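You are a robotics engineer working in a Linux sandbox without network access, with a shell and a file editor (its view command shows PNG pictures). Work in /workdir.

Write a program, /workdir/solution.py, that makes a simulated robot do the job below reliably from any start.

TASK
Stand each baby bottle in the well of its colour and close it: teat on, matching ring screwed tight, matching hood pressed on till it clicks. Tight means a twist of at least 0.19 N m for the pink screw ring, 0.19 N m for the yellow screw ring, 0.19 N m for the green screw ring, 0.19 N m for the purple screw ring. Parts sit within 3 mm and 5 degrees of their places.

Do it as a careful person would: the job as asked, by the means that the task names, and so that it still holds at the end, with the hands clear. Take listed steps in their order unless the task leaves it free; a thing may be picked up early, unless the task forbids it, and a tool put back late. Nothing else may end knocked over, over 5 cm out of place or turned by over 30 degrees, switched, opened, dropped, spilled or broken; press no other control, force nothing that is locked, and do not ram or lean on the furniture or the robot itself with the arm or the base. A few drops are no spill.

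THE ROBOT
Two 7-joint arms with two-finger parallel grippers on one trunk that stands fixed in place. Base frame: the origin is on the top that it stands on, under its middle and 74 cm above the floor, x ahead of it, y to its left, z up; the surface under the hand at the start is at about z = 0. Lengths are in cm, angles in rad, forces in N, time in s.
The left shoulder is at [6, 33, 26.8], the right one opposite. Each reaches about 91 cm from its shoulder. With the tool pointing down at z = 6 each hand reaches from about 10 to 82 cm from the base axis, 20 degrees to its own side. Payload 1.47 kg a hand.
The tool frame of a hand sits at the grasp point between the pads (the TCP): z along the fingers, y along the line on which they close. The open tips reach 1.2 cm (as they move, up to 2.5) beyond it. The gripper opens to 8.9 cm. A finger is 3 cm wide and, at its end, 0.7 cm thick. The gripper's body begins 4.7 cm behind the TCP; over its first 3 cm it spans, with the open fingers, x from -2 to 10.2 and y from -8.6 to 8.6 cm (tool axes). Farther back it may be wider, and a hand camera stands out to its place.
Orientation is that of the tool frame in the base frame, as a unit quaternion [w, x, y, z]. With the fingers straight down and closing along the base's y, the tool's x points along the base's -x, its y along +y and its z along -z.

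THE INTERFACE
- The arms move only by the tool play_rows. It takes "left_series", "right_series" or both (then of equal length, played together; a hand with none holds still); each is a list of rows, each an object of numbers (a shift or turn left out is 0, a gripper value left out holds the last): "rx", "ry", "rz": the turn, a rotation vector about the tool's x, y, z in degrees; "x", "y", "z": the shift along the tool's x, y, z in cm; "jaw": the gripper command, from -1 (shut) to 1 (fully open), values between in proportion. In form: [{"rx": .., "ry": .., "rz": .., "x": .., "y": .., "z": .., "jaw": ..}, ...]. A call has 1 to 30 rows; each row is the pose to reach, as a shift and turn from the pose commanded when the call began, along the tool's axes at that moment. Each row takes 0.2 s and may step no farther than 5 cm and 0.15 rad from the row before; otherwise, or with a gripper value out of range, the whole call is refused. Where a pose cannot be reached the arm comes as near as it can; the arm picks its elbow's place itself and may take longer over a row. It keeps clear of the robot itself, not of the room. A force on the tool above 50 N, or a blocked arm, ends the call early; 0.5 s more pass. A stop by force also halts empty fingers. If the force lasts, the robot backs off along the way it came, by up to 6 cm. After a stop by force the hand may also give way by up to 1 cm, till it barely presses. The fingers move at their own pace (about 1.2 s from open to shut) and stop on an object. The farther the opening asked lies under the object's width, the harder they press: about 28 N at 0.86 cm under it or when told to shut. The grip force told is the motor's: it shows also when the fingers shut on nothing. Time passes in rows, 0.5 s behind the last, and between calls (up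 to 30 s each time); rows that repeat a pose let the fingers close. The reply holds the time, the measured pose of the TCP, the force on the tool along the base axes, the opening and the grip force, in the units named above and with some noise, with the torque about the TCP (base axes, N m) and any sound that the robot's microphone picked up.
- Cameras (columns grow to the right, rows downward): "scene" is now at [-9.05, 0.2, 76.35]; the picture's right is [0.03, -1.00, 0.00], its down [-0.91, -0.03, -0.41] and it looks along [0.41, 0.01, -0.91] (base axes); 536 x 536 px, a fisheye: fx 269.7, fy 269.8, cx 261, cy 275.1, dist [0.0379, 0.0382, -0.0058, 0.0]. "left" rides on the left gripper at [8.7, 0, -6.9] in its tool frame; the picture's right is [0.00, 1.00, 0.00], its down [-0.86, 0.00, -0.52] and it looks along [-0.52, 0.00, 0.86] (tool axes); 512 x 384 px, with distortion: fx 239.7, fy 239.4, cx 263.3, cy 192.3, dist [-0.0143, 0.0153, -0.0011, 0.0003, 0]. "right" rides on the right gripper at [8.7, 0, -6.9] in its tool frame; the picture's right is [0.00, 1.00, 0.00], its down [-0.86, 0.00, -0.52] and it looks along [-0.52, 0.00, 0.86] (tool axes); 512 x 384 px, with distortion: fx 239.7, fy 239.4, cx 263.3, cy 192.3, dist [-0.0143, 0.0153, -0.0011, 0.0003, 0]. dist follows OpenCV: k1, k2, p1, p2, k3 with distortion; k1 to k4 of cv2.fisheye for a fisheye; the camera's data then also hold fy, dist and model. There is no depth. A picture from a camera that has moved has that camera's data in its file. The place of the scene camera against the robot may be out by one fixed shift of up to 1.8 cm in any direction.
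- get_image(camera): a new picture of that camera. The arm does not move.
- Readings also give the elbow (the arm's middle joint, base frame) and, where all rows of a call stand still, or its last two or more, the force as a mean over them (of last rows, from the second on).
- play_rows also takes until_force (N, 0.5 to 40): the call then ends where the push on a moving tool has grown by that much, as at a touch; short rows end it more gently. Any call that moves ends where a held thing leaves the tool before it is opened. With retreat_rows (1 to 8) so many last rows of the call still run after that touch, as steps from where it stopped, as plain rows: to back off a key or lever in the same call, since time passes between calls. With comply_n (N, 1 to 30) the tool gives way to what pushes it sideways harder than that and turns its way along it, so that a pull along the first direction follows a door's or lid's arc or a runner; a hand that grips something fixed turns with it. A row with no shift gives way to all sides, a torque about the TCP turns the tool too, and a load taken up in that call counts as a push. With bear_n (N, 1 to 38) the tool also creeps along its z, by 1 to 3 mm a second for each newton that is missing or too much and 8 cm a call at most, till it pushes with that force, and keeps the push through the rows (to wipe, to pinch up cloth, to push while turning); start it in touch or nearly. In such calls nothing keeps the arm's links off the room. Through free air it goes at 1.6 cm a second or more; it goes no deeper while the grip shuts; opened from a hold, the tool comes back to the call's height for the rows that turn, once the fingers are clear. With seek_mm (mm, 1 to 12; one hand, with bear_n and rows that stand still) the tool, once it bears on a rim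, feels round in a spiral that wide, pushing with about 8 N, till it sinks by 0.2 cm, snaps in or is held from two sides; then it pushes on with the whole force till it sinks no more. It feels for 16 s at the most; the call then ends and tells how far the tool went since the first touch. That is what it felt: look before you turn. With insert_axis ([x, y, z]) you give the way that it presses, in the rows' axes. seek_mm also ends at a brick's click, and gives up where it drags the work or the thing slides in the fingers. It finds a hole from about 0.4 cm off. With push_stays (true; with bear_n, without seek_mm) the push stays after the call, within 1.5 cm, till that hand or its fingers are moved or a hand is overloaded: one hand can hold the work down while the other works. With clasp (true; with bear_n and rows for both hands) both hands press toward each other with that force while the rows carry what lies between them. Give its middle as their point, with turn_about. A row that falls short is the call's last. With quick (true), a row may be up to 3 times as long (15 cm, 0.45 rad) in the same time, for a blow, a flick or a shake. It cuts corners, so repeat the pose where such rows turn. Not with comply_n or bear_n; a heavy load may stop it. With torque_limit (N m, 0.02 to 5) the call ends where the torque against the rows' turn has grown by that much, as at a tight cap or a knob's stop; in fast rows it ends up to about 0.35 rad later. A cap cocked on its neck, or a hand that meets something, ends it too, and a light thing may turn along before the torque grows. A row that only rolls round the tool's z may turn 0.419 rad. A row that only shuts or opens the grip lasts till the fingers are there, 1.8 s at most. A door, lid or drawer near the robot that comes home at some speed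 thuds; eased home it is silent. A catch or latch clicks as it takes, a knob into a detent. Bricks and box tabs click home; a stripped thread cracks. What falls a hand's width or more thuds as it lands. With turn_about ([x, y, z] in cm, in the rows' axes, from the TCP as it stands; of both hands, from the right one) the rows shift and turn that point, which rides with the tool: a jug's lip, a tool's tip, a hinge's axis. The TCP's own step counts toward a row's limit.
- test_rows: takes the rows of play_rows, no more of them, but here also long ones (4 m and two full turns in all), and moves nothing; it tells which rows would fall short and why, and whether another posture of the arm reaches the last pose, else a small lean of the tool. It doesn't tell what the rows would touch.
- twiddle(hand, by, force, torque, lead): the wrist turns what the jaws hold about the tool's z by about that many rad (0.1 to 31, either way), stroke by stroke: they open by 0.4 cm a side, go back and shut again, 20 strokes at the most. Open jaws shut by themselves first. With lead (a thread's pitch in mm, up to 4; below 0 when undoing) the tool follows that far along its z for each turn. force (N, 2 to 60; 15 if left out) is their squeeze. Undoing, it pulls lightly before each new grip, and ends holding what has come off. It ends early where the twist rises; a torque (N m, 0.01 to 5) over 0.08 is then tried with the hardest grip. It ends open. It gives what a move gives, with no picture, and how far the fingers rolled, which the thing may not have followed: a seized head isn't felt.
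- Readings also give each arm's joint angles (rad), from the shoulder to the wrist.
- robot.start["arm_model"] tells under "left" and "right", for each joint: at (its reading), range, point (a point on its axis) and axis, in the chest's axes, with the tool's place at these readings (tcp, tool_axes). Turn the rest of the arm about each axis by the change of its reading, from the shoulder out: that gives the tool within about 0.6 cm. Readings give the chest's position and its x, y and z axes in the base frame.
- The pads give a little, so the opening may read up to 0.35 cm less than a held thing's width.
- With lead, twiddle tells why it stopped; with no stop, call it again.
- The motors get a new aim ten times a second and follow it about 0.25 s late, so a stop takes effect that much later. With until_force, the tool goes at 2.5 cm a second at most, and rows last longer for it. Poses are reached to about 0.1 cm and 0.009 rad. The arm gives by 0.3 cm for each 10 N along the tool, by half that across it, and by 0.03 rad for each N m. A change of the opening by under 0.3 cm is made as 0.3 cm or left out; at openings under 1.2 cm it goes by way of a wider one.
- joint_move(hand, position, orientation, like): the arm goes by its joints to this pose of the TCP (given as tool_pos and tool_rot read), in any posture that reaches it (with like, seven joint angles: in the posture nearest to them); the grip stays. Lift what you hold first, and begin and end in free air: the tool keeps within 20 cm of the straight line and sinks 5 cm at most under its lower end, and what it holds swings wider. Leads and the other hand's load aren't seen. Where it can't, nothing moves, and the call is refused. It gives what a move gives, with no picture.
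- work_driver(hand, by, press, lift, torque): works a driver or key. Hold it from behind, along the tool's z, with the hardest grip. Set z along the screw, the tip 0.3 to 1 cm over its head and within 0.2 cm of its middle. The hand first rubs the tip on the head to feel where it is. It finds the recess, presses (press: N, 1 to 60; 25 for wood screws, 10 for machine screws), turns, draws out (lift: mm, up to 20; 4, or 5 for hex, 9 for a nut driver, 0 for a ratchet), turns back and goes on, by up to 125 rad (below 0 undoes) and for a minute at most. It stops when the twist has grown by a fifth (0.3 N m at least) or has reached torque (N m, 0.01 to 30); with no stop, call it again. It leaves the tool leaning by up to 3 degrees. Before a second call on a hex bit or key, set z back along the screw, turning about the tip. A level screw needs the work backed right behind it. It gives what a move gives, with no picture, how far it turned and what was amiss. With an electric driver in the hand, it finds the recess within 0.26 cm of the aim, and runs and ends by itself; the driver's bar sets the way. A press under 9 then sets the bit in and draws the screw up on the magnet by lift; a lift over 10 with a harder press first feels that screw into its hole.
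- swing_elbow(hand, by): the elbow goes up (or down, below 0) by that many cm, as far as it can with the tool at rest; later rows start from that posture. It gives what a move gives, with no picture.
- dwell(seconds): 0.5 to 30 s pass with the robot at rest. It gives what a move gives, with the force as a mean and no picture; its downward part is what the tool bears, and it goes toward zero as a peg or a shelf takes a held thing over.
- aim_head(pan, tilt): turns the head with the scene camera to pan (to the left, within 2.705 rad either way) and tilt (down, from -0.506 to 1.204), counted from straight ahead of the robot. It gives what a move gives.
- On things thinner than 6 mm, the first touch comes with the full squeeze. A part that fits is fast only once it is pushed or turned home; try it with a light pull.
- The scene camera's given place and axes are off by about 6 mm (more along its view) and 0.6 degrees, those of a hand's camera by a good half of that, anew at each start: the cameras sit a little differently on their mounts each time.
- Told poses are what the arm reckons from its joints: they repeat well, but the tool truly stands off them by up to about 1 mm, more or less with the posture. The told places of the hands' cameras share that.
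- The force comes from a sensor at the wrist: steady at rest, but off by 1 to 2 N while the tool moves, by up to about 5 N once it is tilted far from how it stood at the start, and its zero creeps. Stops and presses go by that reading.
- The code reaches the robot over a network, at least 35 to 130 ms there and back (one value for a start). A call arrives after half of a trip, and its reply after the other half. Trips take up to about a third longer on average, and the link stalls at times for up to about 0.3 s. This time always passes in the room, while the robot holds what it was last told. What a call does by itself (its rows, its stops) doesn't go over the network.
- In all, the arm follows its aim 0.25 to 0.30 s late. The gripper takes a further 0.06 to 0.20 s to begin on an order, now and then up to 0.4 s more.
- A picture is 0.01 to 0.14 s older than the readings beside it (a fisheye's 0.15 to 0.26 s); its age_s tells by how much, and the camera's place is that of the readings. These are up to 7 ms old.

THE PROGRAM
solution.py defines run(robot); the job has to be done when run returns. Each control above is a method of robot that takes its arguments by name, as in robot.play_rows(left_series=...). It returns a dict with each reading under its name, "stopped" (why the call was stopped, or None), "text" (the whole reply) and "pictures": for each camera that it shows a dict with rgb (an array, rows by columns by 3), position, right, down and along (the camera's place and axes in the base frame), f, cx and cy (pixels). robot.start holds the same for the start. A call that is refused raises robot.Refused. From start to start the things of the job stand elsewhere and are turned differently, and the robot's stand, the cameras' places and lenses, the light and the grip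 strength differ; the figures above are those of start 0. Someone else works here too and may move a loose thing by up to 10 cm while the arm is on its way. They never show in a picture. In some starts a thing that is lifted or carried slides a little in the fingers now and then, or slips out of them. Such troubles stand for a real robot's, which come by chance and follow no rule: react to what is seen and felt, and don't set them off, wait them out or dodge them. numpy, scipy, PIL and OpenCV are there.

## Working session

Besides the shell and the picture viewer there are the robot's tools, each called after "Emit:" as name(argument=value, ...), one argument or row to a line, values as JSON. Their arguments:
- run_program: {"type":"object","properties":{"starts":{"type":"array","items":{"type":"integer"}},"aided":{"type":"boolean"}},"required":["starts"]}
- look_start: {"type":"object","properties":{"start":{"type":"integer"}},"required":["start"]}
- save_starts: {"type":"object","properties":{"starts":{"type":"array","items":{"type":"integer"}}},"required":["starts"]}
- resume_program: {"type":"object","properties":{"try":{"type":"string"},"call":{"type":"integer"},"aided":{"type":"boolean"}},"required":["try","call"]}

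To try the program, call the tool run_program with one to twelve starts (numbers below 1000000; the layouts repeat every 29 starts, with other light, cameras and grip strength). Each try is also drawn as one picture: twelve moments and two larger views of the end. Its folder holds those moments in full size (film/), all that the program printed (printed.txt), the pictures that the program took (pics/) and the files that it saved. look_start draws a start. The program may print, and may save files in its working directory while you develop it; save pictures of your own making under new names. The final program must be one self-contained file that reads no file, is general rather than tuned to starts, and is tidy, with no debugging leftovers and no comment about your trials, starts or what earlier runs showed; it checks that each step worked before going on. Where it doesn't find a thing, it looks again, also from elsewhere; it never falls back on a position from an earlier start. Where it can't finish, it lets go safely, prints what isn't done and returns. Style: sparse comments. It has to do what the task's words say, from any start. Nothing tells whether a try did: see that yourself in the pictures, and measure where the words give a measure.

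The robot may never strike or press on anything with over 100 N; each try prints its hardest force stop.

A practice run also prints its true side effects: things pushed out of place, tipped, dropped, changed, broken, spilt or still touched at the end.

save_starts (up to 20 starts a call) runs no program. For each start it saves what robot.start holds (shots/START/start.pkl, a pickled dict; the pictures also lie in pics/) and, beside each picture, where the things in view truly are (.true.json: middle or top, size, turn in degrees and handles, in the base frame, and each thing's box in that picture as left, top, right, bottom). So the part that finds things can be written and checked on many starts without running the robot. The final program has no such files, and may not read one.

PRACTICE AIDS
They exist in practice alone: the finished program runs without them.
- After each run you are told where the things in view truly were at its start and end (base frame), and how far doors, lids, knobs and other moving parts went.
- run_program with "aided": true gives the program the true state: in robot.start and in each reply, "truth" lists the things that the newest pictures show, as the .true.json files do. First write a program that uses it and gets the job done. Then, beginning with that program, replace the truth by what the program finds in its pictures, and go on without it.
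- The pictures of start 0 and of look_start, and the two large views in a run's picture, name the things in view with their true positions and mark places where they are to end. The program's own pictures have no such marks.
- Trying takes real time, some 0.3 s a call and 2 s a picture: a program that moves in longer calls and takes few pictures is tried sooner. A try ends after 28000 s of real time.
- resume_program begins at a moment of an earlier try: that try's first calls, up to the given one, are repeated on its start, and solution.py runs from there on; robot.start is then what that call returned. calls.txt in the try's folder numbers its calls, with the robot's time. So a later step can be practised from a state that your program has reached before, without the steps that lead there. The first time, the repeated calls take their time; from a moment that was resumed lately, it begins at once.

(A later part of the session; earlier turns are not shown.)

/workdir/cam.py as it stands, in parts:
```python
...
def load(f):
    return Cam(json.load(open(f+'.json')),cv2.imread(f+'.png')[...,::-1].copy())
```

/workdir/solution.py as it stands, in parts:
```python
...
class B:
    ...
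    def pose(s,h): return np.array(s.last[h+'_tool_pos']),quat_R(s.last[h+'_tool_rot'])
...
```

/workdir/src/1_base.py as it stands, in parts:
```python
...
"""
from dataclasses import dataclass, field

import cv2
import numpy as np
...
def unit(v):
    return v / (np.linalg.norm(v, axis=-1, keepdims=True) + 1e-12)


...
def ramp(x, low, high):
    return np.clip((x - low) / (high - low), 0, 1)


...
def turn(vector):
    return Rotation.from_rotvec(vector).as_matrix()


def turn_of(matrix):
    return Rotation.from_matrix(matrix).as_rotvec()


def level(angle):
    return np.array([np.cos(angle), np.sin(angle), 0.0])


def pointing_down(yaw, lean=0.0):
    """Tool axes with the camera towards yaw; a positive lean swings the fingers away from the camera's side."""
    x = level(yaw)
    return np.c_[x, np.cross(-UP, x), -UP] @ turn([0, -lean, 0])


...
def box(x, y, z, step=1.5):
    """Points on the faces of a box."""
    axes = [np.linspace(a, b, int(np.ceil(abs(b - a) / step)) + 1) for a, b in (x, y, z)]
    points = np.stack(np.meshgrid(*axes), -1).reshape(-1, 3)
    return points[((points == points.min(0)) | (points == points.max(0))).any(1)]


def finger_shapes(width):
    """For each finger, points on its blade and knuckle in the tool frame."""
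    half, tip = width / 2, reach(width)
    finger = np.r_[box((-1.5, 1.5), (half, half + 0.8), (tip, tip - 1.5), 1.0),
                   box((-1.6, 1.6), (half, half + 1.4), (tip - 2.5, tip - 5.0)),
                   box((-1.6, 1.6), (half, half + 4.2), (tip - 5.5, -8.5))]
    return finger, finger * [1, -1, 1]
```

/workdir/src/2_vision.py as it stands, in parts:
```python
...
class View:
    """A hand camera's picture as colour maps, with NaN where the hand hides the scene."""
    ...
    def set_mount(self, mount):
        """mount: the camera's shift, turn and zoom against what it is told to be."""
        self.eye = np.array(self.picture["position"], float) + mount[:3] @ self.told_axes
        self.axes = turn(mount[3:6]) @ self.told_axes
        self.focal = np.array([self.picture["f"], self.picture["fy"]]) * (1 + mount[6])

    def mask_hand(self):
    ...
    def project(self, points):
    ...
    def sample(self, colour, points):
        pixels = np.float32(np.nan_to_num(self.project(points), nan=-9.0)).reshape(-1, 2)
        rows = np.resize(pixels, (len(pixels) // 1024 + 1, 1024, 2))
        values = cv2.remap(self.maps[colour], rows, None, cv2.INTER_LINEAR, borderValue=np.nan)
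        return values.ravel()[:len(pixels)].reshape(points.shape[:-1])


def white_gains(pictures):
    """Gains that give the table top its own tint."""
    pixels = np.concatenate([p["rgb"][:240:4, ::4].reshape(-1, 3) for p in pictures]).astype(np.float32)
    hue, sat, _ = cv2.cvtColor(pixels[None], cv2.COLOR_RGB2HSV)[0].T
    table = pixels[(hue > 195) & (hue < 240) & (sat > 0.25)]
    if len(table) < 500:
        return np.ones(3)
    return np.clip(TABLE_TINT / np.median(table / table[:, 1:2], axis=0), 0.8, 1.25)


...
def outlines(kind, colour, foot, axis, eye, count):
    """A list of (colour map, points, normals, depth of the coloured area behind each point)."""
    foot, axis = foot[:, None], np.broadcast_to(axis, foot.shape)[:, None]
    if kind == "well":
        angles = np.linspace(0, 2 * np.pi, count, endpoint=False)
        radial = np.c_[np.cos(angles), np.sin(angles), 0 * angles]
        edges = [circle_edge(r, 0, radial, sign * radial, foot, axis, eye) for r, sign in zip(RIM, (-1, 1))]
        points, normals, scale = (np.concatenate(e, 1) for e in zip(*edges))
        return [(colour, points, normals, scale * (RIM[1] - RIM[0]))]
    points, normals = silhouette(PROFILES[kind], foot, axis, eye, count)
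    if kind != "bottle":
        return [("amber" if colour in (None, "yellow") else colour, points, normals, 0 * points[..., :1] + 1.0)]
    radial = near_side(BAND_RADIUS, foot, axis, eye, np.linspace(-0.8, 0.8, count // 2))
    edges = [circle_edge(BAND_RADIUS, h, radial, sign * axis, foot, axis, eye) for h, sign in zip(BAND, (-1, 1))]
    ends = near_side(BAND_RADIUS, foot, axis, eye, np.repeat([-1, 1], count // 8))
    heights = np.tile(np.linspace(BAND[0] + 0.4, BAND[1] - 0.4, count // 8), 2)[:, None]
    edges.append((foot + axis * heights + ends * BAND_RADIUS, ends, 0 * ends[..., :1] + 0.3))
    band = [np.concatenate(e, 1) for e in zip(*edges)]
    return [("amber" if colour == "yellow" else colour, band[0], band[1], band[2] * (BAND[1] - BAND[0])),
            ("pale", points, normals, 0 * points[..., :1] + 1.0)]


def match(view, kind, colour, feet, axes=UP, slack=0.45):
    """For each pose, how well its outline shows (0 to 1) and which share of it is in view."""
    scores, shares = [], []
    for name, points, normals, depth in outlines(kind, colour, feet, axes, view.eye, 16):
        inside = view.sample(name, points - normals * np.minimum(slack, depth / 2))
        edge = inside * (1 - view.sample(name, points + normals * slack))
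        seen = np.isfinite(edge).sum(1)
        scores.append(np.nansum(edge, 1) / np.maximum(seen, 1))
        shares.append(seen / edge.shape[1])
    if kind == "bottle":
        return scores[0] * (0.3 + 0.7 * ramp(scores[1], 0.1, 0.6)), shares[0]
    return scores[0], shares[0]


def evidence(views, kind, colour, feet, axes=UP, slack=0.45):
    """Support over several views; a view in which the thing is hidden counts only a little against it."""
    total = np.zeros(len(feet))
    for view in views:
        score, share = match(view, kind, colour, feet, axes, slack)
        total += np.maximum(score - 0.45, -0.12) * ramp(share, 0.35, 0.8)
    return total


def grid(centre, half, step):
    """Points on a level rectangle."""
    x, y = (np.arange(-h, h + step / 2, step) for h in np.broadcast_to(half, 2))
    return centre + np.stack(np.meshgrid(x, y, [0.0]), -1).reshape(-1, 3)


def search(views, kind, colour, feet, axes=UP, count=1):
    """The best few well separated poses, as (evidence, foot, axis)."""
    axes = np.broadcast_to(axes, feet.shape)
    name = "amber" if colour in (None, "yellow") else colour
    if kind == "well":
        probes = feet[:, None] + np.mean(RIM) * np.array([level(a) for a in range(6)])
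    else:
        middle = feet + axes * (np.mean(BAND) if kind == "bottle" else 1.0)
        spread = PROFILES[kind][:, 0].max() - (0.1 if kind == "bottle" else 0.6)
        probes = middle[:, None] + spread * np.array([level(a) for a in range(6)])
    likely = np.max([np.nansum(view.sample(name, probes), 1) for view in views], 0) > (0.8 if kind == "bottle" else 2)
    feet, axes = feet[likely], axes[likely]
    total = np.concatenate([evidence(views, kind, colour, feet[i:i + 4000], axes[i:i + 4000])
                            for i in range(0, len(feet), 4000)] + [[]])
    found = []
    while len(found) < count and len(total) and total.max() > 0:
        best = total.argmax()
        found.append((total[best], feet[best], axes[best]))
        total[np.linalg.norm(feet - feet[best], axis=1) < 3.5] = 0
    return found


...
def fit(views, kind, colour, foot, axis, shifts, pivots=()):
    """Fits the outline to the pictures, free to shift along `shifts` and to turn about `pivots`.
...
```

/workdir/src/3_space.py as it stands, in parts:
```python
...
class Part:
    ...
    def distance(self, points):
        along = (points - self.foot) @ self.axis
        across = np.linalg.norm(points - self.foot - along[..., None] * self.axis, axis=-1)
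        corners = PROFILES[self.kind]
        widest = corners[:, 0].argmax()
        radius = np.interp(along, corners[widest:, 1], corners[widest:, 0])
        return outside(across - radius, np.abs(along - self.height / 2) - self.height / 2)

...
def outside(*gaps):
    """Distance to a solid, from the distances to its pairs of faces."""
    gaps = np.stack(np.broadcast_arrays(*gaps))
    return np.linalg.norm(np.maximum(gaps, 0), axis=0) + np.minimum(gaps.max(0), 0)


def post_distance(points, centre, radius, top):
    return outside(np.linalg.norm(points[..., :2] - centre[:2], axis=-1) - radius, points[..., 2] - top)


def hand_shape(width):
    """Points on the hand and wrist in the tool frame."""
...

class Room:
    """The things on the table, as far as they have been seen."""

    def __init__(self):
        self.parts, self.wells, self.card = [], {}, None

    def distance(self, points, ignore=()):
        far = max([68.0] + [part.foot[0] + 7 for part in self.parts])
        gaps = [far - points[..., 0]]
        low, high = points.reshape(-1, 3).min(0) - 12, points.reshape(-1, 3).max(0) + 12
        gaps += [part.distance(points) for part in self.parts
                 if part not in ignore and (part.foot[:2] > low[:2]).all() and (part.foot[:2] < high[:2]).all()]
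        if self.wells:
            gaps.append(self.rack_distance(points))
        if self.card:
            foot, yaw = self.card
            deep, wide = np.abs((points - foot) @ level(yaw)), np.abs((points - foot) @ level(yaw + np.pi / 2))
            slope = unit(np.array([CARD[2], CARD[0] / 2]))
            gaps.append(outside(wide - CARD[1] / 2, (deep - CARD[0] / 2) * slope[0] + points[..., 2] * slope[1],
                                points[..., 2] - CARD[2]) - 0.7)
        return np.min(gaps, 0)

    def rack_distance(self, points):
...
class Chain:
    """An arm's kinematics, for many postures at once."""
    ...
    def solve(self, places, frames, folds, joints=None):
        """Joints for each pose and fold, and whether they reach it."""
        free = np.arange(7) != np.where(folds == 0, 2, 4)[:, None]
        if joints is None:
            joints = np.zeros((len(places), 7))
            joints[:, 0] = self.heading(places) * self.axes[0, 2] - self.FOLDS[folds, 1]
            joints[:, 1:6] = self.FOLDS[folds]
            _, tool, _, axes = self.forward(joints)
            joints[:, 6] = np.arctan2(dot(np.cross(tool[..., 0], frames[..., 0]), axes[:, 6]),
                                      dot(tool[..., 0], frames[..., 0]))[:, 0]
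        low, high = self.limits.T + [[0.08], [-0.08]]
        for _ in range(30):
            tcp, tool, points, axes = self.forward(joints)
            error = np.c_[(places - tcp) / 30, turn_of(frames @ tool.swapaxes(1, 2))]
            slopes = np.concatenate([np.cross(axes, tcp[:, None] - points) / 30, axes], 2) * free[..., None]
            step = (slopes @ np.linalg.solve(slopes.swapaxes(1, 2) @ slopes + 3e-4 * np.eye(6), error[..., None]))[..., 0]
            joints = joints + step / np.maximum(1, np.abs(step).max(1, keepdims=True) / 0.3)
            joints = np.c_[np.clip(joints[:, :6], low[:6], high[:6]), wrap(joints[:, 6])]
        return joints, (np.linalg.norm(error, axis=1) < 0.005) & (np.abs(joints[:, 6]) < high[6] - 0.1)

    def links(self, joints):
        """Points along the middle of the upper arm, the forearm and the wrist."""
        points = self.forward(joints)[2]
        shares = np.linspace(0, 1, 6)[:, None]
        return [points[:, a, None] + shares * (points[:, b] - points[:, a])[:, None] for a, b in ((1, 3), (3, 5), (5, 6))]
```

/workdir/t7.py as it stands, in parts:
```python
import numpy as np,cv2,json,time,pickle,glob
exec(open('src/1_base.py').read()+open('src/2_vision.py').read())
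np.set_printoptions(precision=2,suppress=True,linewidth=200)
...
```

```bash
cd /workdir; cat > src/4_arm.py <<'E'


# ---------------------------------------------------------------- one arm

class Setback(Exception):
    """A step did not go as it should."""


class Arm:
    def __init__(self, robot, side):
        self.robot, self.side = robot, side
        self.chain = Chain(robot.start["arm_model"][side], np.array(robot.start["chest position"]))
        self.outward = np.sign(self.chain.base[1])
        self.mount, self.gains = np.zeros(7), white_gains([robot.start["pictures"][side]])
        self.wells, self.parked = {}, False
        self.read(robot.start)

    def read(self, reply):
        def value(name):
            return np.array(reply[f"{self.side}_{name}"], float)

        self.place, self.frame = value("tool_pos"), Rotation.from_quat(np.roll(value("tool_rot"), -1)).as_matrix()
        self.joints, self.force, self.torque = value("joint angles"), value("ft_force"), value("torque")
        self.width, self.squeeze = float(value("grip_width")), float(value("grip_force"))
        self.stopped, self.text = reply.get("stopped"), reply.get("text", "")
        return reply

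    def look(self):
        picture = self.read(self.robot.get_image(camera=self.side))["pictures"][self.side]
        return View(picture, (self.place, self.frame), self.width, self.gains, self.mount)

    def rows(self, poses, width=None):
        jaw = {} if width is None else {"jaw": float(np.clip(2 * width / FULL_OPEN - 1, -1, 1))}
        return [dict(zip(("x", "y", "z", "rx", "ry", "rz"),
                         map(float, np.r_[(place - self.place) @ self.frame, np.degrees(turn_of(self.frame.T @ frame))])),
                     **jaw) for place, frame in poses]

    def play(self, rows, **options):
        self.read(self.robot.play_rows(**{f"{self.side}_series": rows}, **options))

    def line(self, place, frame, step):
        spin = turn_of(self.frame.T @ frame)
        count = int(max(np.linalg.norm(place - self.place) / step, np.linalg.norm(spin) / 0.13)) + 1
        return [(self.place + (place - self.place) * s, self.frame @ turn(spin * s))
                for s in np.arange(1, count + 1) / count]

    def follow(self, poses, width=None, **options):
        """Plays the poses; False if the hand was stopped on the way."""
        while poses:
            count = 1
            while count < min(len(poses), 30) and np.linalg.norm(turn_of(self.frame.T @ poses[count][1])) < 2.9:
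                count += 1
            self.play(self.rows(poses[:count], width), **options)
            if self.stopped:
                return False
            poses = poses[count:]
        return True

    def can_follow(self, poses):
        rows = self.rows(poses[::-1][::len(poses) // 30 + 1][::-1])
        return not self.robot.test_rows(**{f"{self.side}_series": rows})[f"{self.side} hand would fall short"]

    def move(self, place, frame=None, width=None, step=3.0, **options):
        """A straight move that has to get there."""
        frame = self.frame if frame is None else frame
        if not self.follow(self.line(place, frame, step), width, **options):
            raise Setback(f"the {self.side} hand was stopped: {self.stopped}")
        if np.linalg.norm(place - self.place) > 2.5:
            raise Setback(f"the {self.side} hand fell short")

    def settle(self, place, frame):
        """Moves, then takes out what error is left."""
        for _ in range(3):
            if np.linalg.norm(place - self.place) < 0.06 and np.linalg.norm(turn_of(self.frame.T @ frame)) < 0.008:
                return
            self.move(place, frame)
        if np.linalg.norm(place - self.place) > 0.3:
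            raise Setback(f"the {self.side} hand fell short")

    def rise(self, height, width=None):
        if self.place[2] < height - 0.3:
            self.move(np.r_[self.place[:2], height], width=width)

    def lower(self, depth, force, step=0.5):
        """Goes straight down; True if it touched something."""
        return not self.follow(self.line(self.place - UP * depth, self.frame, step), until_force=force)

    def set_jaws(self, width):
        self.play(self.rows([(self.place, self.frame)] * 2, width))

    def swing(self, place, frame, joints):
        orientation = np.roll(Rotation.from_matrix(frame).as_quat(), 1)
        self.read(self.robot.joint_move(hand=self.side, position=place.tolist(), orientation=orientation.tolist(),
                                        like=joints.tolist()))
        if self.stopped:
            raise Setback(f"the {self.side} arm was stopped: {self.stopped}")

    def roll(self, angle, step, **options):
        count = int(np.ceil(abs(angle) / step))
        angles = list(np.arange(1, count + 1) * angle / count)
        self.play([{"rz": float(np.degrees(a))} for a in angles + angles[-1:] * min(2, 30 - count)], **options)
E
cat > src/5_plan.py <<'E'


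# ---------------------------------------------------------------- choosing how to hold the hand

@dataclass
class Stance:
    arm: Arm
    place: np.ndarray
    frame: np.ndarray
    lean: float
    cost: float
    joints: np.ndarray
    above: np.ndarray
    joints_above: np.ndarray


def robot_distance(points, arms):
    """Distance to the robot's fixed parts: the arms' bases and the camera's pole."""
    gaps = [post_distance(points, np.zeros(2), 5.2, 7.0), post_distance(points, np.zeros(2), 3.2, 80.0)]
    gaps += [post_distance(points, arm.chain.base, 6.0, 33.0) for arm in arms]
    return np.min(gaps, 0)


def nearness(gap, tight, roomy):
    """A cost that is nothing at a roomy gap, 6 at a tight one and barred below it."""
    return np.where(gap < tight, np.inf, 6 * ramp(gap, roomy, tight) ** 2)


def stances(arm, arms, room, places, frames, leans, width, hover, ignore=()):
    """Which of these poses the arm can come down to from the hover height, cheapest first."""
    hands = places[:, None] + hand_shape(width) @ frames.swapaxes(1, 2)
    cost = nearness(room.distance(hands, ignore).min(1), 0.15, 2.2) + nearness(hands[..., 2].min(1), 0.1, 0.2)
    cost += nearness(robot_distance(hands, arms).min(1), 0.2, 4.0) + (np.abs(leans) / 0.25) ** 1.5
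    index, folds = (a.ravel() for a in np.meshgrid(np.flatnonzero(np.isfinite(cost)), range(len(Chain.FOLDS))))
    if not len(index):
        return []
    places, frames = places[index], frames[index]
    above = np.c_[places[:, :2], np.maximum(places[:, 2], hover)]
    joints, reached = arm.chain.solve(places, frames, folds)
    joints_above, reached_above = arm.chain.solve(above, frames, folds, joints)
    cost = cost[index] + 3.0 * (folds > 0) + ramp(np.abs(joints[:, 6]), 1.8, 3.0) + ramp(joints[:, 3], 2.9, 3.1)
    cost += ((np.linalg.norm(places - arm.chain.base, axis=1) - 40) / 30) ** 2
    cost[~(reached & reached_above) | (np.abs(joints_above - joints).max(1) > 2)] = np.inf
    for posture, tcp in ((joints, places), (joints_above, above)):
        upper, fore, wrist = arm.chain.links(posture)
        limbs = np.concatenate([upper[:, 2:], fore, wrist], 1)
        cost += nearness(np.minimum(robot_distance(limbs, arms), room.distance(limbs)).min(1) - 4.5, -1.0, 4.0) / 2
        hands = tcp[:, None] + hand_shape(width)[::4] @ frames.swapaxes(1, 2)
        gap = np.linalg.norm(hands[:, :, None] - upper[:, None], axis=-1).min((1, 2))
        cost += nearness(gap - 5.5, 0.0, 4.0) / 2
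    return [Stance(arm, places[i], frames[i], leans[index[i]], cost[i], joints[i], above[i], joints_above[i])
            for i in np.argsort(cost) if np.isfinite(cost[i])]


def stances_round(arm, arms, room, place, leans, width, hover, ignore=()):
    """Stances at any yaw over one place."""
    yaws, leans = (a.ravel() for a in np.meshgrid(np.radians(np.arange(0, 360, 10)), leans))
    frames = np.array([pointing_down(yaw, lean) for yaw, lean in zip(yaws, leans)])
    return stances(arm, arms, room, np.tile(place, (len(yaws), 1)), frames, leans, width, hover, ignore)
E
cat > t9.py <<'E'
import pickle,time
exec(''.join(open(f'src/{n}.py').read() for n in('1_base','2_vision','3_space','4_arm','5_plan')))
np.set_printoptions(precision=1,suppress=True,linewidth=200)
class Rb: start=pickle.load(open('shots/0/start.pkl','rb'))
arms=[Arm(Rb,s) for s in('left','right')]
L=pickle.load(open('layouts.pkl','rb'))
GR=dict(bottle=(9.5,7.2,.8),teat=(3.4,5.6,11.9),ring=(2.5,7.0,11.85),hood=(4.7,7.0,13.0))
LE=np.radians([0,8,-8,16,-16,24,-24])
for s in range(29):
    t0=time.time(); room=Room(); l=L[s]
    room.wells={c:l['rack']*[1,1,0]+[0,8.7*(1.5-i),4] for i,c in enumerate(COLOURS)}
    room.card=(np.array([60.,l['rack'][1],0]),0.)
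    for t in l['things']:
        k=t['name'].split()[-1]; c=t['name'].split()[0]
        if k=='leaflet': room.card=(np.r_[t['centre'][:2],0],np.radians(t['yaw']+90))
        else: room.parts.append(Part(k,None if k=='teat' else c,np.r_[t['centre'][:2],0]))
    for k in('bottle','teat','ring','hood'):
        ps=[p for p in room.parts if p.kind==k and not p.home]
        if k=='teat': ps.sort(key=lambda p:-p.foot[1])
        for i,p in enumerate(ps):
            c=p.colour or COLOURS[i]; z,w,zt=GR[k]; tgt=room.wells[c]*[1,1,0]+UP*zt; best=None
            for a in arms:
                A=stances_round(a,arms,room,p.foot+UP*z,LE,w,z+14 if k=='bottle' else 20,[p])
                B=stances_round(a,arms,room,tgt+UP*z,LE,w,24,[p]+[q for q in room.parts if q.home==c])
                for x in A:
                    y=next((y for y in B if y.lean==x.lean),None)
                    if y and (best is None or x.cost+y.cost<best[0]): best=(x.cost+y.cost,x,y)
            if best is None: print(s,p,p.foot[:2],'NONE')
            elif best[0]>4.5:
                _,x,y=best; print(s,p,p.foot[:2],x.arm.side,'cost %.1f %.1f lean %.0f yaw %.0f'%(x.cost,y.cost,np.degrees(x.lean),np.degrees(np.arctan2(x.frame[1,0],x.frame[0,0]))),x.joints)
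            p.foot=tgt-(UP*.5 if k in('ring','hood') else 0); p.home=c
print(time.time()-t0)
E
time python3 t9.py
```

```text
< truncated: earlier output is in /tmp/bash_jobs.1000/c6f5106dba54/stdout >
 0.5 1.7]
15 purple bottle [29.4 56.8] left cost 2.5 4.0 lean 8 yaw 50 [-0.8 -0.1  0.   2.6  0.   0.8  0.1]
15 teat [43.5 52.8] left cost 3.6 5.4 lean 16 yaw -110 [-0.5  0.2  0.   2.5 -0.7  0.3 -1.7]
15 teat [43.5 36. ] left cost 2.7 6.2 lean -8 yaw -70 [-0.1  0.1  0.   2.6  0.3  0.4 -1.6]
15 teat [15.6 28.7] NONE
15 teat [ 43.9 -10.2] right cost 3.0 3.5 lean -8 yaw 30 [ 0.5  0.2  0.   2.5 -0.   0.3  0. ]
15 pink ring [38.7 27.8] left cost 3.5 5.4 lean 16 yaw 60 [0.1 0.1 0.  2.6 0.4 0.6 0.7]
15 yellow ring [17.3  0.1] right cost 2.7 5.6 lean -8 yaw -10 [ 1.3  0.1  0.   2.7 -0.4  0.4  1.8]
15 green ring [16.2 20.3] left cost 10.5 6.0 lean 16 yaw 180 [ 0.5 -0.1  1.1  3.   2.6 -0.3  2.1]
15 purple ring [35.5 46.2] left cost 2.7 4.3 lean 8 yaw 20 [-0.4  0.1  0.   2.7 -0.   0.6 -0.1]
15 yellow hood [46.2 71.1] left cost 5.2 4.8 lean -8 yaw 40 [-0.8  0.5  0.   2.   0.   0.5 -0.1]
15 green hood [36.5 17.5] left cost 2.6 5.8 lean -8 yaw -110 [ 0.4 -0.   0.   2.7  0.3  0.5 -1.8]
15 purple hood [42.   5.7] left cost 3.2 4.5 lean 8 yaw 80 [0.6 0.2 0.  2.4 0.3 0.5 1.8]
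16 pink bottle [18.  10.5] right cost 2.4 4.8 lean 0 yaw -20 [1.3 0.1 0.  2.3 0.  0.7 1.7]
16 yellow bottle [16.3 25. ] right cost 7.8 6.1 lean -16 yaw 90 [ 1.4  0.4  0.   2.   0.1  0.5 -0.3]
16 green bottle [42.1  5.8] left cost 2.7 3.7 lean 8 yaw -150 [ 0.7  0.1  0.   2.3 -0.2  0.7 -1.8]
16 purple bottle [40.8 54.8] left cost 2.1 2.4 lean 0 yaw -10 [-0.6  0.   0.   2.4 -0.   0.7 -0.7]
16 teat [43.6 35.3] left cost 3.0 6.3 lean 8 yaw -130 [-0.1  0.1  0.   2.7 -0.3  0.3 -2. ]
16 teat [42.3 17.1] left cost 3.5 5.5 lean 16 yaw 100 [0.4 0.1 0.  2.6 0.7 0.4 1.5]
16 teat [46.3 -6.5] right cost 3.7 3.2 lean -8 yaw 30 [ 0.6  0.3  0.   2.3 -0.   0.4  0.1]
16 teat [ 26.1 -13.4] right cost 3.2 2.1 lean 0 yaw 130 [ 0.8 -0.2  0.   2.9  0.   0.4 -1.5]
16 pink ring [36.5 -8.7] right cost 2.4 5.0 lean 0 yaw -50 [0.7 0.2 0.  2.5 0.  0.4 1.5]
16 yellow ring [ 37.9 -20.3] right cost 2.8 5.8 lean -8 yaw -60 [ 0.4  0.   0.   2.7 -0.4  0.4  1.8]
16 green ring [34.6 45.7] left cost 2.7 3.9 lean 8 yaw 20 [-0.4  0.   0.   2.7 -0.   0.6 -0.1]
16 pink hood [34.8 25.2] left cost 2.7 5.7 lean 8 yaw -10 [ 0.3 -0.1  0.   2.7  0.   0.6  0.1]
16 green hood [ 26.3 -30.5] left cost 3.6 4.1 lean 8 yaw -50 [1.2 1.  0.  1.  0.1 1.3 0.4]
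16 purple hood [ 12.4 -10.1] left cost 2.6 2.7 lean 0 yaw -90 [ 1.4  0.2  0.   2.4 -0.   0.6 -0.1]
17 purple bottle [ 17.9 -14.5] left cost 3.1 5.8 lean -8 yaw -80 [ 1.3  0.2  0.   2.3  0.   0.5 -0.1]
17 teat [29.1 20.5] left cost 3.3 2.4 lean 8 yaw -30 [ 0.5 -0.2  0.   2.9 -0.   0.6 -0. ]
17 teat [10.4 -9.3] left cost 2.6 2.0 lean 0 yaw -80 [ 1.5  0.2  0.   2.4 -0.   0.5  0.1]
17 teat [ 39.4 -12.7] right cost 2.7 3.8 lean 8 yaw -90 [0.5 0.1 0.  2.6 0.3 0.4 1.8]
17 teat [ 27.4 -34. ] right cost 5.4 5.2 lean 24 yaw -50 [-0.2 -0.2  0.   2.9  0.3  0.8  0.4]
17 yellow ring [ 38.8 -50.4] right cost 2.3 2.4 lean 0 yaw -120 [-0.5  0.1  0.   2.6  0.   0.4  1.6]
17 green ring [11.9  3. ] right cost 2.8 3.7 lean 8 yaw 30 [1.4 0.1 0.  2.5 0.2 0.6 0.7]
17 purple ring [18.1 19.4] right cost 5.8 5.3 lean 16 yaw -150 [ 1.4  0.5  0.   2.1 -0.5  0.4 -1.8]
17 pink hood [36.8  5. ] left cost 2.4 2.2 lean 0 yaw -110 [ 0.7  0.2  0.   2.4 -0.   0.5 -1.2]
17 green hood [ 20.  -37.9] left cost 4.7 3.5 lean -16 yaw -150 [ 1.3  1.1  0.   0.9  0.3  1.1 -1.5]
17 purple hood [ 38.7 -23.9] right cost 3.4 5.5 lean 16 yaw 90 [ 0.4  0.   0.   2.6 -0.4  0.7 -0.8]
18 pink bottle [44.8 -5.7] right cost 2.8 4.8 lean 0 yaw -50 [0.6 0.2 0.  2.2 0.  0.7 1.5]
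18 green bottle [ 27.  -12.2] right cost 2.8 3.9 lean 8 yaw 40 [ 0.8 -0.3  0.   2.7  0.   0.8  0.1]
18 teat [44.6 31.2] left cost 2.7 6.2 lean -8 yaw 40 [ 0.1  0.1  0.   2.6 -0.3  0.3  1. ]
18 teat [46.3 16.9] left cost 3.7 5.5 lean 16 yaw -160 [ 0.4  0.2  0.   2.5 -0.7  0.3 -1.8]
18 teat [15.7  7.2] right cost 3.2 3.6 lean 8 yaw 170 [ 1.4  0.2  0.   2.5 -0.3  0.5 -1.3]
18 pink ring [43.5  6.7] left cost 3.3 6.8 lean 0 yaw -80 [ 0.6  0.3  0.   2.3 -0.   0.5 -0.8]
Still running in the background as job /tmp/bash_jobs.1000/c6f5106dba54 (pid 2390).
```

```bash
cd /workdir; kill -- -$(cat /tmp/bash_jobs.1000/c6f5106dba54/pid); python3 - <<'E'
s=open('src/3_space.py').read()
s=s.replace("error = np.c_[(places - tcp) / 30, turn_of(frames @ tool.swapaxes(1, 2))]","error = np.c_[(places - tcp) / 30, np.cross(tool, frames, axis=1).sum(2) / 2]")
s=s.replace("for _ in range(30):\n            tcp","for _ in range(16):\n            tcp")
open('src/3_space.py','w').write(s)
s=open('src/5_plan.py').read()
s=s.replace('''        limbs = np.concatenate([upper[:, 2:], fore, wrist], 1)
        cost += nearness(np.minimum(robot_distance(limbs, arms), room.distance(limbs)).min(1) - 4.5, -1.0, 4.0) / 2
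        hands = tcp[:, None] + hand_shape(width)[::4] @ frames.swapaxes(1, 2)
        gap = np.linalg.norm(hands[:, :, None] - upper[:, None], axis=-1).min((1, 2))
        cost += nearness(gap - 5.5, 0.0, 4.0) / 2
''','''        limbs = np.concatenate([upper[:, 3:], fore, wrist], 1)
        cost += nearness(np.minimum(robot_distance(limbs, arms), room.distance(limbs)).min(1) - 4.5, -1.0, 2.0) / 2
        gap = np.linalg.norm(((upper - tcp[:, None]) @ frames)[:, :, None] - shape[::7], axis=-1).min((1, 2))
        cost += nearness(gap - 5.5, -0.5, 2.0) / 2
''').replace("    hands = places[:, None] + hand_shape(width) @ frames.swapaxes(1, 2)\n","    shape = hand_shape(width)\n    hands = places[:, None] + shape @ frames.swapaxes(1, 2)\n").replace("0.2, 4.0) + (np","0.2, 3.0) + (np")
s=s.replace("(np.abs(leans) / 0.25) ** 1.5","np.abs(leans) / 0.14")
open('src/5_plan.py','w').write(s)
E
sed -i 's/for s in range(29):/for s in range(1):/' t9.py; python3 -m cProfile -s tottime t9.py | head -24; nproc; env | grep -i thread
```

```text
0 pink hood [32.7 14.9] left cost 2.5 2.1 lean 16 yaw 0 [0.5 0.  0.  2.6 0.2 0.8 0.4]
16.53022789955139
         3455005 function calls (3438800 primitive calls) in 17.273 seconds

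   Ordered by: internal time

   ncalls  tottime  percall  cumtime  percall filename:lineno(function)
    28552    3.959    0.000    3.959    0.000 {method 'reduce' of 'numpy.ufunc' objects}
     2350    2.801    0.001    5.762    0.002 <string>:321(distance)
     2240    1.829    0.001    2.364    0.001 <string>:401(forward)
     7326    1.304    0.000    4.086    0.001 _linalg.py:2623(norm)
      128    0.709    0.006    4.243    0.033 <string>:414(solve)
       64    0.700    0.011   15.238    0.238 <string>:568(stances)
      768    0.486    0.001    1.571    0.002 <string>:342(post_distance)
     2048    0.486    0.000    0.526    0.000 _linalg.py:382(solve)
     3694    0.465    0.000    1.826    0.000 <string>:336(outside)
    18368    0.435    0.000    0.435    0.000 <string>:51(turn)
    20480    0.433    0.000    1.111    0.000 numeric.py:1556(cross)
     8686    0.417    0.000    0.428    0.000 shape_base.py:380(stack)
    20368    0.317    0.000    0.435    0.000 _index_tricks_impl.py:344(__getitem__)
      192    0.276    0.001    7.508    0.039 <string>:362(distance)
   122884    0.228    0.000    0.359    0.000 numeric.py:1420(normalize_axis_tuple)
     2414    0.209    0.000    0.209    0.000 {built-in method numpy._core._multiarray_umath.interp}
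      192    0.193    0.001    0.588    0.003 <string>:378(rack_distance)
2
```

```bash
cd /workdir; python3 - <<'E'
s=open('src/3_space.py').read()
s=s.replace('''        along = (points - self.foot) @ self.axis
        across = np.linalg.norm(points - self.foot - along[..., None] * self.axis, axis=-1)
''','''        offset = points - self.foot
        along = offset @ self.axis
        across = np.sqrt(np.abs(np.einsum("...i,...i", offset, offset) - along ** 2))
''')
s=s.replace('''    gaps = np.stack(np.broadcast_arrays(*gaps))
    return np.linalg.norm(np.maximum(gaps, 0), axis=0) + np.minimum(gaps.max(0), 0)
''','''    return np.sqrt(sum(np.maximum(gap, 0) ** 2 for gap in gaps)) + np.minimum(reduce(np.maximum, gaps), 0)
''')
s=s.replace("np.linalg.norm(points[..., :2] - centre[:2], axis=-1) - radius","np.hypot(points[..., 0] - centre[0], points[..., 1] - centre[1]) - radius")
s=s.replace('''        low, high = points.reshape(-1, 3).min(0) - 12, points.reshape(-1, 3).max(0) + 12
        gaps += [part.distance(points) for part in self.parts
                 if part not in ignore and (part.foot[:2] > low[:2]).all() and (part.foot[:2] < high[:2]).all()]
''','''        low, high = points.reshape(-1, 3).min(0) - 6, points.reshape(-1, 3).max(0) + 6
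        for part in self.parts:
            ends = np.array([part.foot, part.foot + part.axis * part.height])
            if part not in ignore and (ends.max(0) > low).all() and (ends.min(0) < high).all():
                gaps.append(part.distance(points))
''').replace("return np.min(gaps, 0)","return reduce(np.minimum, gaps)")
open('src/3_space.py','w').write(s)
s=open('src/1_base.py').read()
s=s.replace("from dataclasses import dataclass, field\n","from dataclasses import dataclass, field\nfrom functools import reduce\n")
s=s.replace("box((-1.6, 1.6), (half, half + 1.4), (tip - 2.5, tip - 5.0))","box((-1.6, 1.6), (half, half + 1.4), (tip - 2.5, tip - 4.5), 2.0)").replace("(tip - 5.5, -8.5))]","(tip - 5.5, -8.5), 2.2)]").replace("(tip, tip - 1.5), 1.0)","(tip, tip - 1.3))")
open('src/1_base.py','w').write(s)
E
sed -i 's/for s in range(1):/for s in map(int,__import__("sys").argv[1:]):/; s/best\[0\]>4.5/best[0]>6/' t9.py; (python3 t9.py $(seq 0 14) > /tmp/a.txt &  python3 t9.py $(seq 15 28) > /tmp/b.txt; wait); cat /tmp/a.txt /tmp/b.txt
```

```text
2 teat [17.7 -0.2] right cost 7.8 2.0 lean -16 yaw 0 [ 1.3  0.   0.   2.7 -0.7  0.4  1.9]
2 green ring [ 4.5 20.2] left cost 6.0 1.0 lean 8 yaw -100 [ 0.  -0.3  1.5  2.9 -2.6 -0.5  2.4]
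2 pink hood [17.9  8.5] right cost 7.2 2.2 lean 16 yaw 180 [ 1.4  0.2  0.   2.4 -0.5  0.5 -1.3]
3 teat [  8.5 -22.8] left cost 6.1 3.0 lean 24 yaw 50 [1.5 0.5 0.  2.1 0.8 0.4 1.6]
6 teat [ 8.4 22.3] right cost 5.3 3.5 lean 24 yaw -50 [1.5 0.5 0.  2.1 0.9 0.4 1.6]
7 teat [11.3 22.9] right cost 3.7 2.5 lean 16 yaw -60 [1.5 0.5 0.  2.1 0.4 0.4 2.1]
7 green hood [ 11.7 -23.3] left cost 4.0 2.1 lean 16 yaw 60 [1.4 0.5 0.  2.1 0.4 0.4 2.1]
9 green hood [  6.2 -20.7] left cost 5.2 2.2 lean 16 yaw 40 [1.5 0.4 0.  2.1 0.5 0.5 1.8]
10 green bottle [ 17.5 -33.8] left cost 4.5 2.0 lean 16 yaw 10 [1.3 0.9 0.  1.1 0.3 1.2 1.4]
13 pink hood [ 6.7 21.6] right cost 6.3 2.5 lean 16 yaw -40 [1.5 0.4 0.  2.1 0.5 0.5 1.8]
9.721551656723022
15 teat [15.6 28.7] NONE
19 purple bottle [ 6.5 23.2] right cost 10.0 3.5 lean 24 yaw -70 [-1.6 -0.6  2.9  1.6 -2.6 -0.6 -0.9]
19 yellow ring [  8.5 -22.5] left cost 5.5 3.0 lean 24 yaw 50 [1.5 0.5 0.  2.1 0.9 0.4 1.6]
23 yellow ring [ 12.4 -23.7] left cost 4.9 2.0 lean 16 yaw 70 [1.5 0.5 0.  2.1 0.4 0.3 2.3]
26 teat [  3.1 -21.3] right cost 6.6 2.0 lean 16 yaw 100 [-0.1 -0.4  1.7  2.8 -2.6 -0.7  2.5]
28 purple ring [ 8.1 22.7] right cost 6.8 3.2 lean 24 yaw -50 [1.5 0.5 0.  2.1 0.9 0.4 1.6]
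8.675161600112915
```

```bash
cd /workdir; python3 - <<'E'
s=open('src/2_vision.py').read()
a=s.index('def match('); b=s.index('def evidence(')
s=s[:a]+'''def match(view, kind, colour, feet, axes=UP, slack=0.45):
    """For each pose, how well its outline shows (0 to 1) and which share of it is in view."""
    scores, shares = [], []
    for name, points, normals, depth in outlines(kind, colour, feet, axes, view.eye, 16):
        inside = view.sample(name, points - normals * np.minimum(slack, depth / 2))
        edge = inside * (1 - view.sample(name, points + normals * slack))
        seen = np.isfinite(edge).sum(1)
        scores.append(np.nansum(edge, 1) / np.maximum(seen, 1))
        shares.append(seen / edge.shape[1])
    if kind == "well":
        return scores[0], shares[0]
    sight = feet + axes * PROFILES[kind][-1, 1] - view.eye
    slant = np.linalg.norm(np.cross(unit(sight), axes), axis=1)
    if kind == "bottle":
        band, body = scores
        clear = ramp(slant * view.focal[0] * (BAND[1] - BAND[0]) / np.linalg.norm(sight, axis=1), 3, 6)
        return clear * band * (0.6 + 0.6 * body) + (1 - clear) * (0.65 * body + 0.35 * band), shares[1]
    middle = np.nan_to_num(view.sample(name, feet + axes * (1.0 if kind == "ring" else 2.0)), nan=0.5)
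    wrong = middle * ramp(slant, 0.85, 0.7) if kind == "ring" else 1 - middle
    return scores[0] * (1 - 0.4 * wrong), shares[0]


'''+s[b:]
s=s.replace('''    name = "amber" if colour in (None, "yellow") else colour
    if kind == "well":
        probes = feet[:, None] + np.mean(RIM) * np.array([level(a) for a in range(6)])
    else:
        middle = feet + axes * (np.mean(BAND) if kind == "bottle" else 1.0)
        spread = PROFILES[kind][:, 0].max() - (0.1 if kind == "bottle" else 0.6)
        probes = middle[:, None] + spread * np.array([level(a) for a in range(6)])
    likely = np.max([np.nansum(view.sample(name, probes), 1) for view in views], 0) > (0.8 if kind == "bottle" else 2)
''','''    name = colour if kind == "well" else tone(colour)
    height, spread, least = {"well": (0, 3.3, 2.5), "bottle": (np.mean(BAND), 2.6, 0.25)}.get(kind, (1.0, 1.8, 2))
    probes = (feet + axes * height)[:, None] + spread * np.array([level(a) for a in range(6)])
    likely = np.max([np.nansum(view.sample(name, probes), 1) for view in views], 0) > least
''')
s=s.replace('''("amber" if colour in (None, "yellow") else colour, points''','(tone(colour), points').replace('''("amber" if colour == "yellow" else colour, band''','(tone(colour), band')
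s=s.replace('''def white_gains(''','''def tone(colour):
    """The colour map that shows a part; teats and yellow parts share one."""
    return "amber" if colour in (None, "yellow") else colour


def white_gains(''')
s+='''

def calibrate(views, wells):
    """The camera's mount and the wells' places that explain several views of the rack."""
    middle = np.mean(list(wells.values()), 0)
    along = np.linalg.svd(np.array(list(wells.values())) - middle)[2][0]
    order = sorted(wells, key=lambda colour: wells[colour] @ along)

    def layout(pose):
        return {colour: np.r_[pose[:2], RACK_TOP] + level(pose[2]) * WELL_PITCH * (i - 1.5)
                for i, colour in enumerate(order)}

    def misfit(values):
        places = layout(values[7:])
        for view in views:
            view.set_mount(values[:7])
        errors = [(view.project(places[colour]) - pixel) * weight for view, colour, pixel, weight in sightings]
        return np.concatenate(errors + [values[:7] / [0.5, 0.5, 0.5, 0.01, 0.01, 0.01, 0.005]])

    values = np.r_[np.zeros(7), middle[:2], np.arctan2(along[1], along[0])]
    for half in (2.0, 0.5):
        sightings = []
        for view in views:
            view.set_mount(values[:7])
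            view.mask_hand()
            for colour, place in layout(values[7:]).items():
                for _, start, _ in search([view], "well", colour, grid(place, half, 0.25)):
                    found, _, quality = fit([view], "well", colour, start, UP, np.eye(3)[:2])
                    if quality > 0.5 and match(view, "well", colour, found[None])[1][0] > 0.7:
                        sightings.append((view, colour, view.project(found), 2.5 * quality))
        if len(sightings) < 6:
            return None
        values = least_squares(misfit, values, loss="soft_l1", f_scale=2.0, x_scale="jac").x
    error = np.median(np.abs(misfit(values)[:-7]))
    debug("calibration", len(sightings), "sightings, error", error, values)
    return (values[:7], layout(values[7:])) if error < 2.0 else None


def find_card(views):
    """The folded leaflet that stands behind the parts: its middle and the way it faces, or None."""
    sides = np.linspace(0.04, 0.5, 6)[:, None] * [CARD[0] / 2, 0, CARD[2]]
    front = np.linspace(-0.47, 0.47, 14)[:, None] * [0, CARD[1], 0]
    points = np.r_[front, sides + [0, CARD[1] / 2, 0], sides - [0, CARD[1] / 2, 0]] - [CARD[0] / 2, 0, 0]
    inward = np.repeat([unit(np.array([CARD[0] / 2, 0, CARD[2]])) * 2, [0, -1, 0], [0, 1, 0]], [14, 6, 6], 0)
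    outward = np.repeat([[-1.2, 0, 0], [0, 1, 0], [0, -1, 0]], [14, 6, 6], 0)
    feet, best = grid(np.array([58.0, 0, 0]), (14, 55), 1.0)[:, None], (0.8, None)
    for yaw in np.radians(np.arange(-30, 31, 3)):
        inner, outer = (feet + (points + step) @ turn(UP * yaw).T for step in (inward, outward))
        total = sum(np.nansum(view.sample("pale", inner) * view.sample("table", outer), 1) for view in views) / 26
        if total.max() > best[0]:
            best = (total.max(), (feet[total.argmax(), 0], yaw))
    debug("card", best)
    return best[1]
'''
open('src/2_vision.py','w').write(s)
E
cat > src/6_job.py <<'E'


# ---------------------------------------------------------------- the job

@dataclass(frozen=True)
class Grip:
    height: float   # of the TCP above the foot
    opening: float
    closing: float
    held: tuple     # the opening read while the part is held
    rests_at: float  # height of the foot when set down in its place
    passes_at: float  # height that the foot keeps on the way there


GRIPS = {
    "bottle": Grip(9.3, 7.2, 0.0, (4.7, 5.7), WELL_FLOOR, 6.0),
    "teat": Grip(3.4, 5.8, 2.4, (2.45, 4.4), 11.9, 14.0),
    "ring": Grip(2.5, 7.0, 0.0, (5.1, 5.9), 11.8, 17.5),
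    "hood": Grip(4.4, 7.0, 0.0, (4.9, 5.9), 13.0, 17.5),
}
LEANS = np.radians([0, 8, -8, 16, -16, 24, -24])
SWING_HEIGHT = 34.0
TABLE = (np.array([31.0, 0.0, 0.0]), (37, 88))


class Job:
    def __init__(self, robot):
        self.robot, self.room = robot, Room()
        self.arms = [Arm(robot, side) for side in ("left", "right")]
        self.done = []

    # ------------------------------------------------------------ getting about

    def swing(self, arm, place, frame, fold=0, joints=None):
        """Takes the hand high above everything to a pose at least as high."""
        for other in self.arms:
            if other is not arm:
                self.park(other)
        self.withdraw(arm)
        joints, _ = arm.chain.solve(place[None], frame[None], np.array([fold]), joints)
        arm.swing(place, frame, joints[0])
        arm.parked = False

    def gate(self, arm, place):
        """The place from which the hand comes down to another."""
        out = (place - arm.chain.base) * [1, 1, 0]
        return arm.chain.base + unit(out) * np.clip(np.linalg.norm(out), 24, 62) + UP * SWING_HEIGHT

    def withdraw(self, arm):
        if arm.place[2] < SWING_HEIGHT - 2:
            arm.rise(21)
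            arm.move(self.gate(arm, arm.place), step=4.5)

    def park(self, arm):
        if not arm.parked:
            self.withdraw(arm)
            heading = arm.outward * 1.3
            place, frame = arm.chain.base + 42 * level(heading) + UP * 38, pointing_down(heading)
            arm.swing(place, frame, arm.chain.solve(place[None], frame[None], np.array([0]))[0][0])
            arm.parked = True

    def enter(self, stance, width):
        """Brings the empty hand to the stance's hover height; False if the arm cannot go down from there."""
        arm = stance.arm
        gate = self.gate(arm, stance.place)
        try:
            self.swing(arm, gate, stance.frame, stance.fold, stance.joints_above[None])
        except self.robot.Refused as refusal:
            debug("refused", refusal)
            return False
        way = arm.line(stance.above, stance.frame, 4.0)
        down = [(place, stance.frame) for place in np.linspace(stance.above, stance.place, 7)[1:]]
        if not arm.can_follow(way + down):
            return False
        arm.move(stance.above, stance.frame, width, step=4.0)
        return True

    # ------------------------------------------------------------ looking round

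    def overview(self, arm, headings, radius=36.0):
        views = []
        for heading in np.radians(headings) * arm.outward:
            frame = pointing_down(heading, np.radians(-31))
            self.swing(arm, arm.chain.base + (radius - 3.9) * level(heading) + UP * 37.6, frame)
            arm.set_jaws(FULL_OPEN)
            views.append(arm.look())
        return views

    def find_wells(self, views):
        feet = grid(TABLE[0] + UP * RACK_TOP, TABLE[1], 0.5)
        found = {colour: search(views, "well", colour, feet) for colour in COLOURS}
        if not all(found.values()):
            return {}
        wells = {colour: hits[0][1] for colour, hits in found.items()}
        gaps = sorted(np.linalg.norm(a - b) for a in wells.values() for b in wells.values())[4::2]
        return wells if np.abs(np.array(gaps) - np.array([1, 1, 1, 2, 2, 3]) * WELL_PITCH).max() < 2.5 else {}

    def calibrate(self, arm):
        wells = np.array(list(self.room.wells.values()))
        out = (wells.mean(0) - arm.chain.base) * [1, 1, 0]
        spot = arm.chain.base + unit(out) * np.clip(np.linalg.norm(out), 26, 60)
        views = []
        for bearing, height in ((-135, 20), (-45, 29), (45, 20), (135, 29), (90, 24), (0, 20), (-90, 24)):
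            frame = pointing_down(arm.chain.heading(spot) + np.radians(bearing))
            if views:
                arm.move(spot + UP * height, frame)
            else:
                self.swing(arm, spot + UP * SWING_HEIGHT, frame)
                arm.move(spot + UP * height, frame)
            views.append(arm.look())
            result = calibrate(views, self.room.wells) if len(views) >= 4 else None
            if result:
                arm.mount, arm.wells = result
                return views
        raise Setback(f"the {arm.side} camera does not show the rack clearly")

    def find_parts(self, views):
        feet, hits = grid(*TABLE, 0.5), []
        feet = feet[(self.room.rack_distance(feet) > 1.5) & (robot_distance(feet, self.arms) > 1.0)]
        if self.room.card:
            feet = feet[Room(card=self.room.card).distance(feet) > 0]
        wanted = [(kind, colour) for kind in ("bottle", "ring", "hood") for colour in COLOURS] + [("teat", None)] * 4
        for kind, colour in dict.fromkeys(wanted):
            hits += [(score, kind, colour, foot)
                     for score, foot, _ in search(views, kind, colour, feet, count=2 + wanted.count((kind, colour)))]
        for score, kind, colour, foot in sorted(hits, key=lambda hit: -hit[0]):
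            if (kind, colour) in wanted and all(np.linalg.norm(foot - part.foot) > 3.8 for part in self.room.parts):
                wanted.remove((kind, colour))
                self.room.parts.append(Part(kind, colour, foot))
                debug("found", kind, colour, foot, score)
            else:
                debug("  rejected", kind, colour, foot, score)
        return wanted

    def prepare(self):
        for arm in self.arms:
            arm.rise(SWING_HEIGHT + 2)
        views = {arm: self.overview(arm, (-65, -5, 55)[::order]) for arm, order in zip(self.arms, (1, -1))}
        self.room.wells = self.find_wells(sum(views.values(), []))
        if not self.room.wells:
            raise Setback("the rack was not found")
        for arm in self.arms[::-1]:
            views[arm] += self.calibrate(arm)
            for view in views[arm]:
                view.set_mount(arm.mount)
                view.mask_hand()
        self.room.wells = {colour: np.mean([arm.wells[colour] for arm in self.arms], 0) for colour in COLOURS}
        views = sum(views.values(), [])
        self.room.card = find_card(views)
        debug("missing", self.find_parts(views))


def run(robot):
    job = Job(robot)
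    job.prepare()
E
cat > src/dev.py <<'E'


# ---- development harness
import pickle as _pickle, traceback as _tb
_LOG = []
_NOTES = []
np.set_printoptions(precision=2, suppress=True, linewidth=220)
def _fmt(x):
    if isinstance(x, (float, np.floating)): return f"{x:.2f}"
    if isinstance(x, (tuple, list)): return "(" + ", ".join(map(_fmt, x)) + ")"
    return str(x)
def debug(*a):
    _NOTES.append(f"[{len(_LOG)}] " + " ".join(map(_fmt, a)))
class _Spy:
    def __init__(s, robot):
        s._r = robot; s.Refused = robot.Refused; s.start = {k: v for k, v in robot.start.items() if k != "truth"}
        s._log("start", {}, robot.start); _LOG.clear(); s.first = {k: v for k, v in robot.start.items()}
    def _log(s, name, args, r):
        e = {k: v for k, v in r.items() if k not in ("pictures", "arm_model")}
        e["pictures"] = {c: {k: v for k, v in p.items() if k != "rgb"} for c, p in (r.get("pictures") or {}).items()}
        _LOG.append((name, args, e))
    def __getattr__(s, name):
        def f(**k):
            try: r = getattr(s._r, name)(**k)
            except s.Refused as e:
                _LOG.append((name, k, {"refused": str(e)})); raise
            s._log(name, k, r)
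            return {a: b for a, b in r.items() if a != "truth"}
        return f
_run = run
def run(robot):
    spy = _Spy(robot)
    try: _run(spy)
    except Exception:
        _NOTES.append(_tb.format_exc()); print(_tb.format_exc()[-400:])
    finally:
        _pickle.dump((spy.first, _LOG), open("log.pkl", "wb")); open("notes.txt", "w").write("\n".join(_NOTES) + "\n")
E
python3 - <<'E'
s=open('/workdir/src/3_space.py').read()
s=s.replace('''class Room:
    """The things on the table, as far as they have been seen."""

    def __init__(self):
        self.parts, self.wells, self.card = [], {}, None
''','''@dataclass
class Room:
    """The things on the table, as far as they have been seen."""
    parts: list = field(default_factory=list)
    wells: dict = field(default_factory=dict)
    card: tuple | None = None
''')
open('/workdir/src/3_space.py','w').write(s)
s=open('/workdir/src/5_plan.py').read()
s=s.replace("    lean: float\n","    lean: float\n    fold: int\n").replace("leans[index[i]], cost[i]","leans[index[i]], folds[i], cost[i]")
open('/workdir/src/5_plan.py','w').write(s)
s=open('/workdir/src/4_arm.py').read()
s=s.replace('''        return not self.robot.test_rows(**{f"{self.side}_series": rows})[f"{self.side} hand would fall short"]''','''        reply = self.robot.test_rows(**{f"{self.side}_series": rows})
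        debug("test", reply["text"][:300])
        return not reply.get(f"{self.side} hand would fall short")''')
open('/workdir/src/4_arm.py','w').write(s)
E
cat > mk.sh <<'E'
#!/bin/bash
cd /workdir; cat src/[1-9]_*.py $1 src/dev.py > solution.py; python3 -c "import solution"
E
./mk.sh; grep -n "test_rows" -r runs/*/printed.txt | head -3; grep -rn "fall short" runs/*/printed.txt | head -3 | cut -c1-700
```

```text
runs/004_start0/printed.txt:35:{'stopped': None, 'text': 'right hand would fall short: row 1, 2 (row 1: joint 2, 7 at its end (1 is at the shoulder); short by 5.0 cm and 0.0 rad; no clear posture reaches the last pose from here)', 'right hand would fall short': 'row 1, 2 (row 1: joint 2, 7 at its end (1 is at the shoulder); short by 5.0 cm and 0.0 rad; no clear posture reaches the last pose from here)', 'truth': [{'name': 'pink baby bottle', 'centre': [52.7, -27.6, 5.8], 'size': [5.4, 5.4, 11.6], 'yaw': 43.0, 'tilt': 0, 'foot_top_z': [0.0, 11.6]}, {'name': 'bottle teat', 'centre': [21.4, 38.7, 2.2], 'size': [4.2, 4.2, 4.3], 'yaw': -135.0, 'tilt': 0, 'foot_top_z': [0.0, 4.3]}, {'name': 'yello
runs/004_start0/printed.txt:36:{'stopped': None, 'text': 'right hand would fall short: row 1 (row 1: joint 7 at its end (1 is at the shoulder); short by 26.8 cm and 0.0 rad; no clear posture reaches the last pose from here)', 'right hand would fall short': 'row 1 (row 1: joint 7 at its end (1 is at the shoulder); short by 26.8 cm and 0.0 rad; no clear posture reaches the last pose from here)', 'truth': [{'name': 'pink baby bottle', 'centre': [52.7, -27.6, 5.8], 'size': [5.4, 5.4, 11.6], 'yaw': 43.0, 'tilt': 0, 'foot_top_z': [0.0, 11.6]}, {'name': 'bottle teat', 'centre': [21.4, 38.7, 2.2], 'size': [4.2, 4.2, 4.3], 'yaw': -135.0, 'tilt': 0, 'foot_top_z': [0.0, 4.3]}, {'name':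 'yellow baby bot
```

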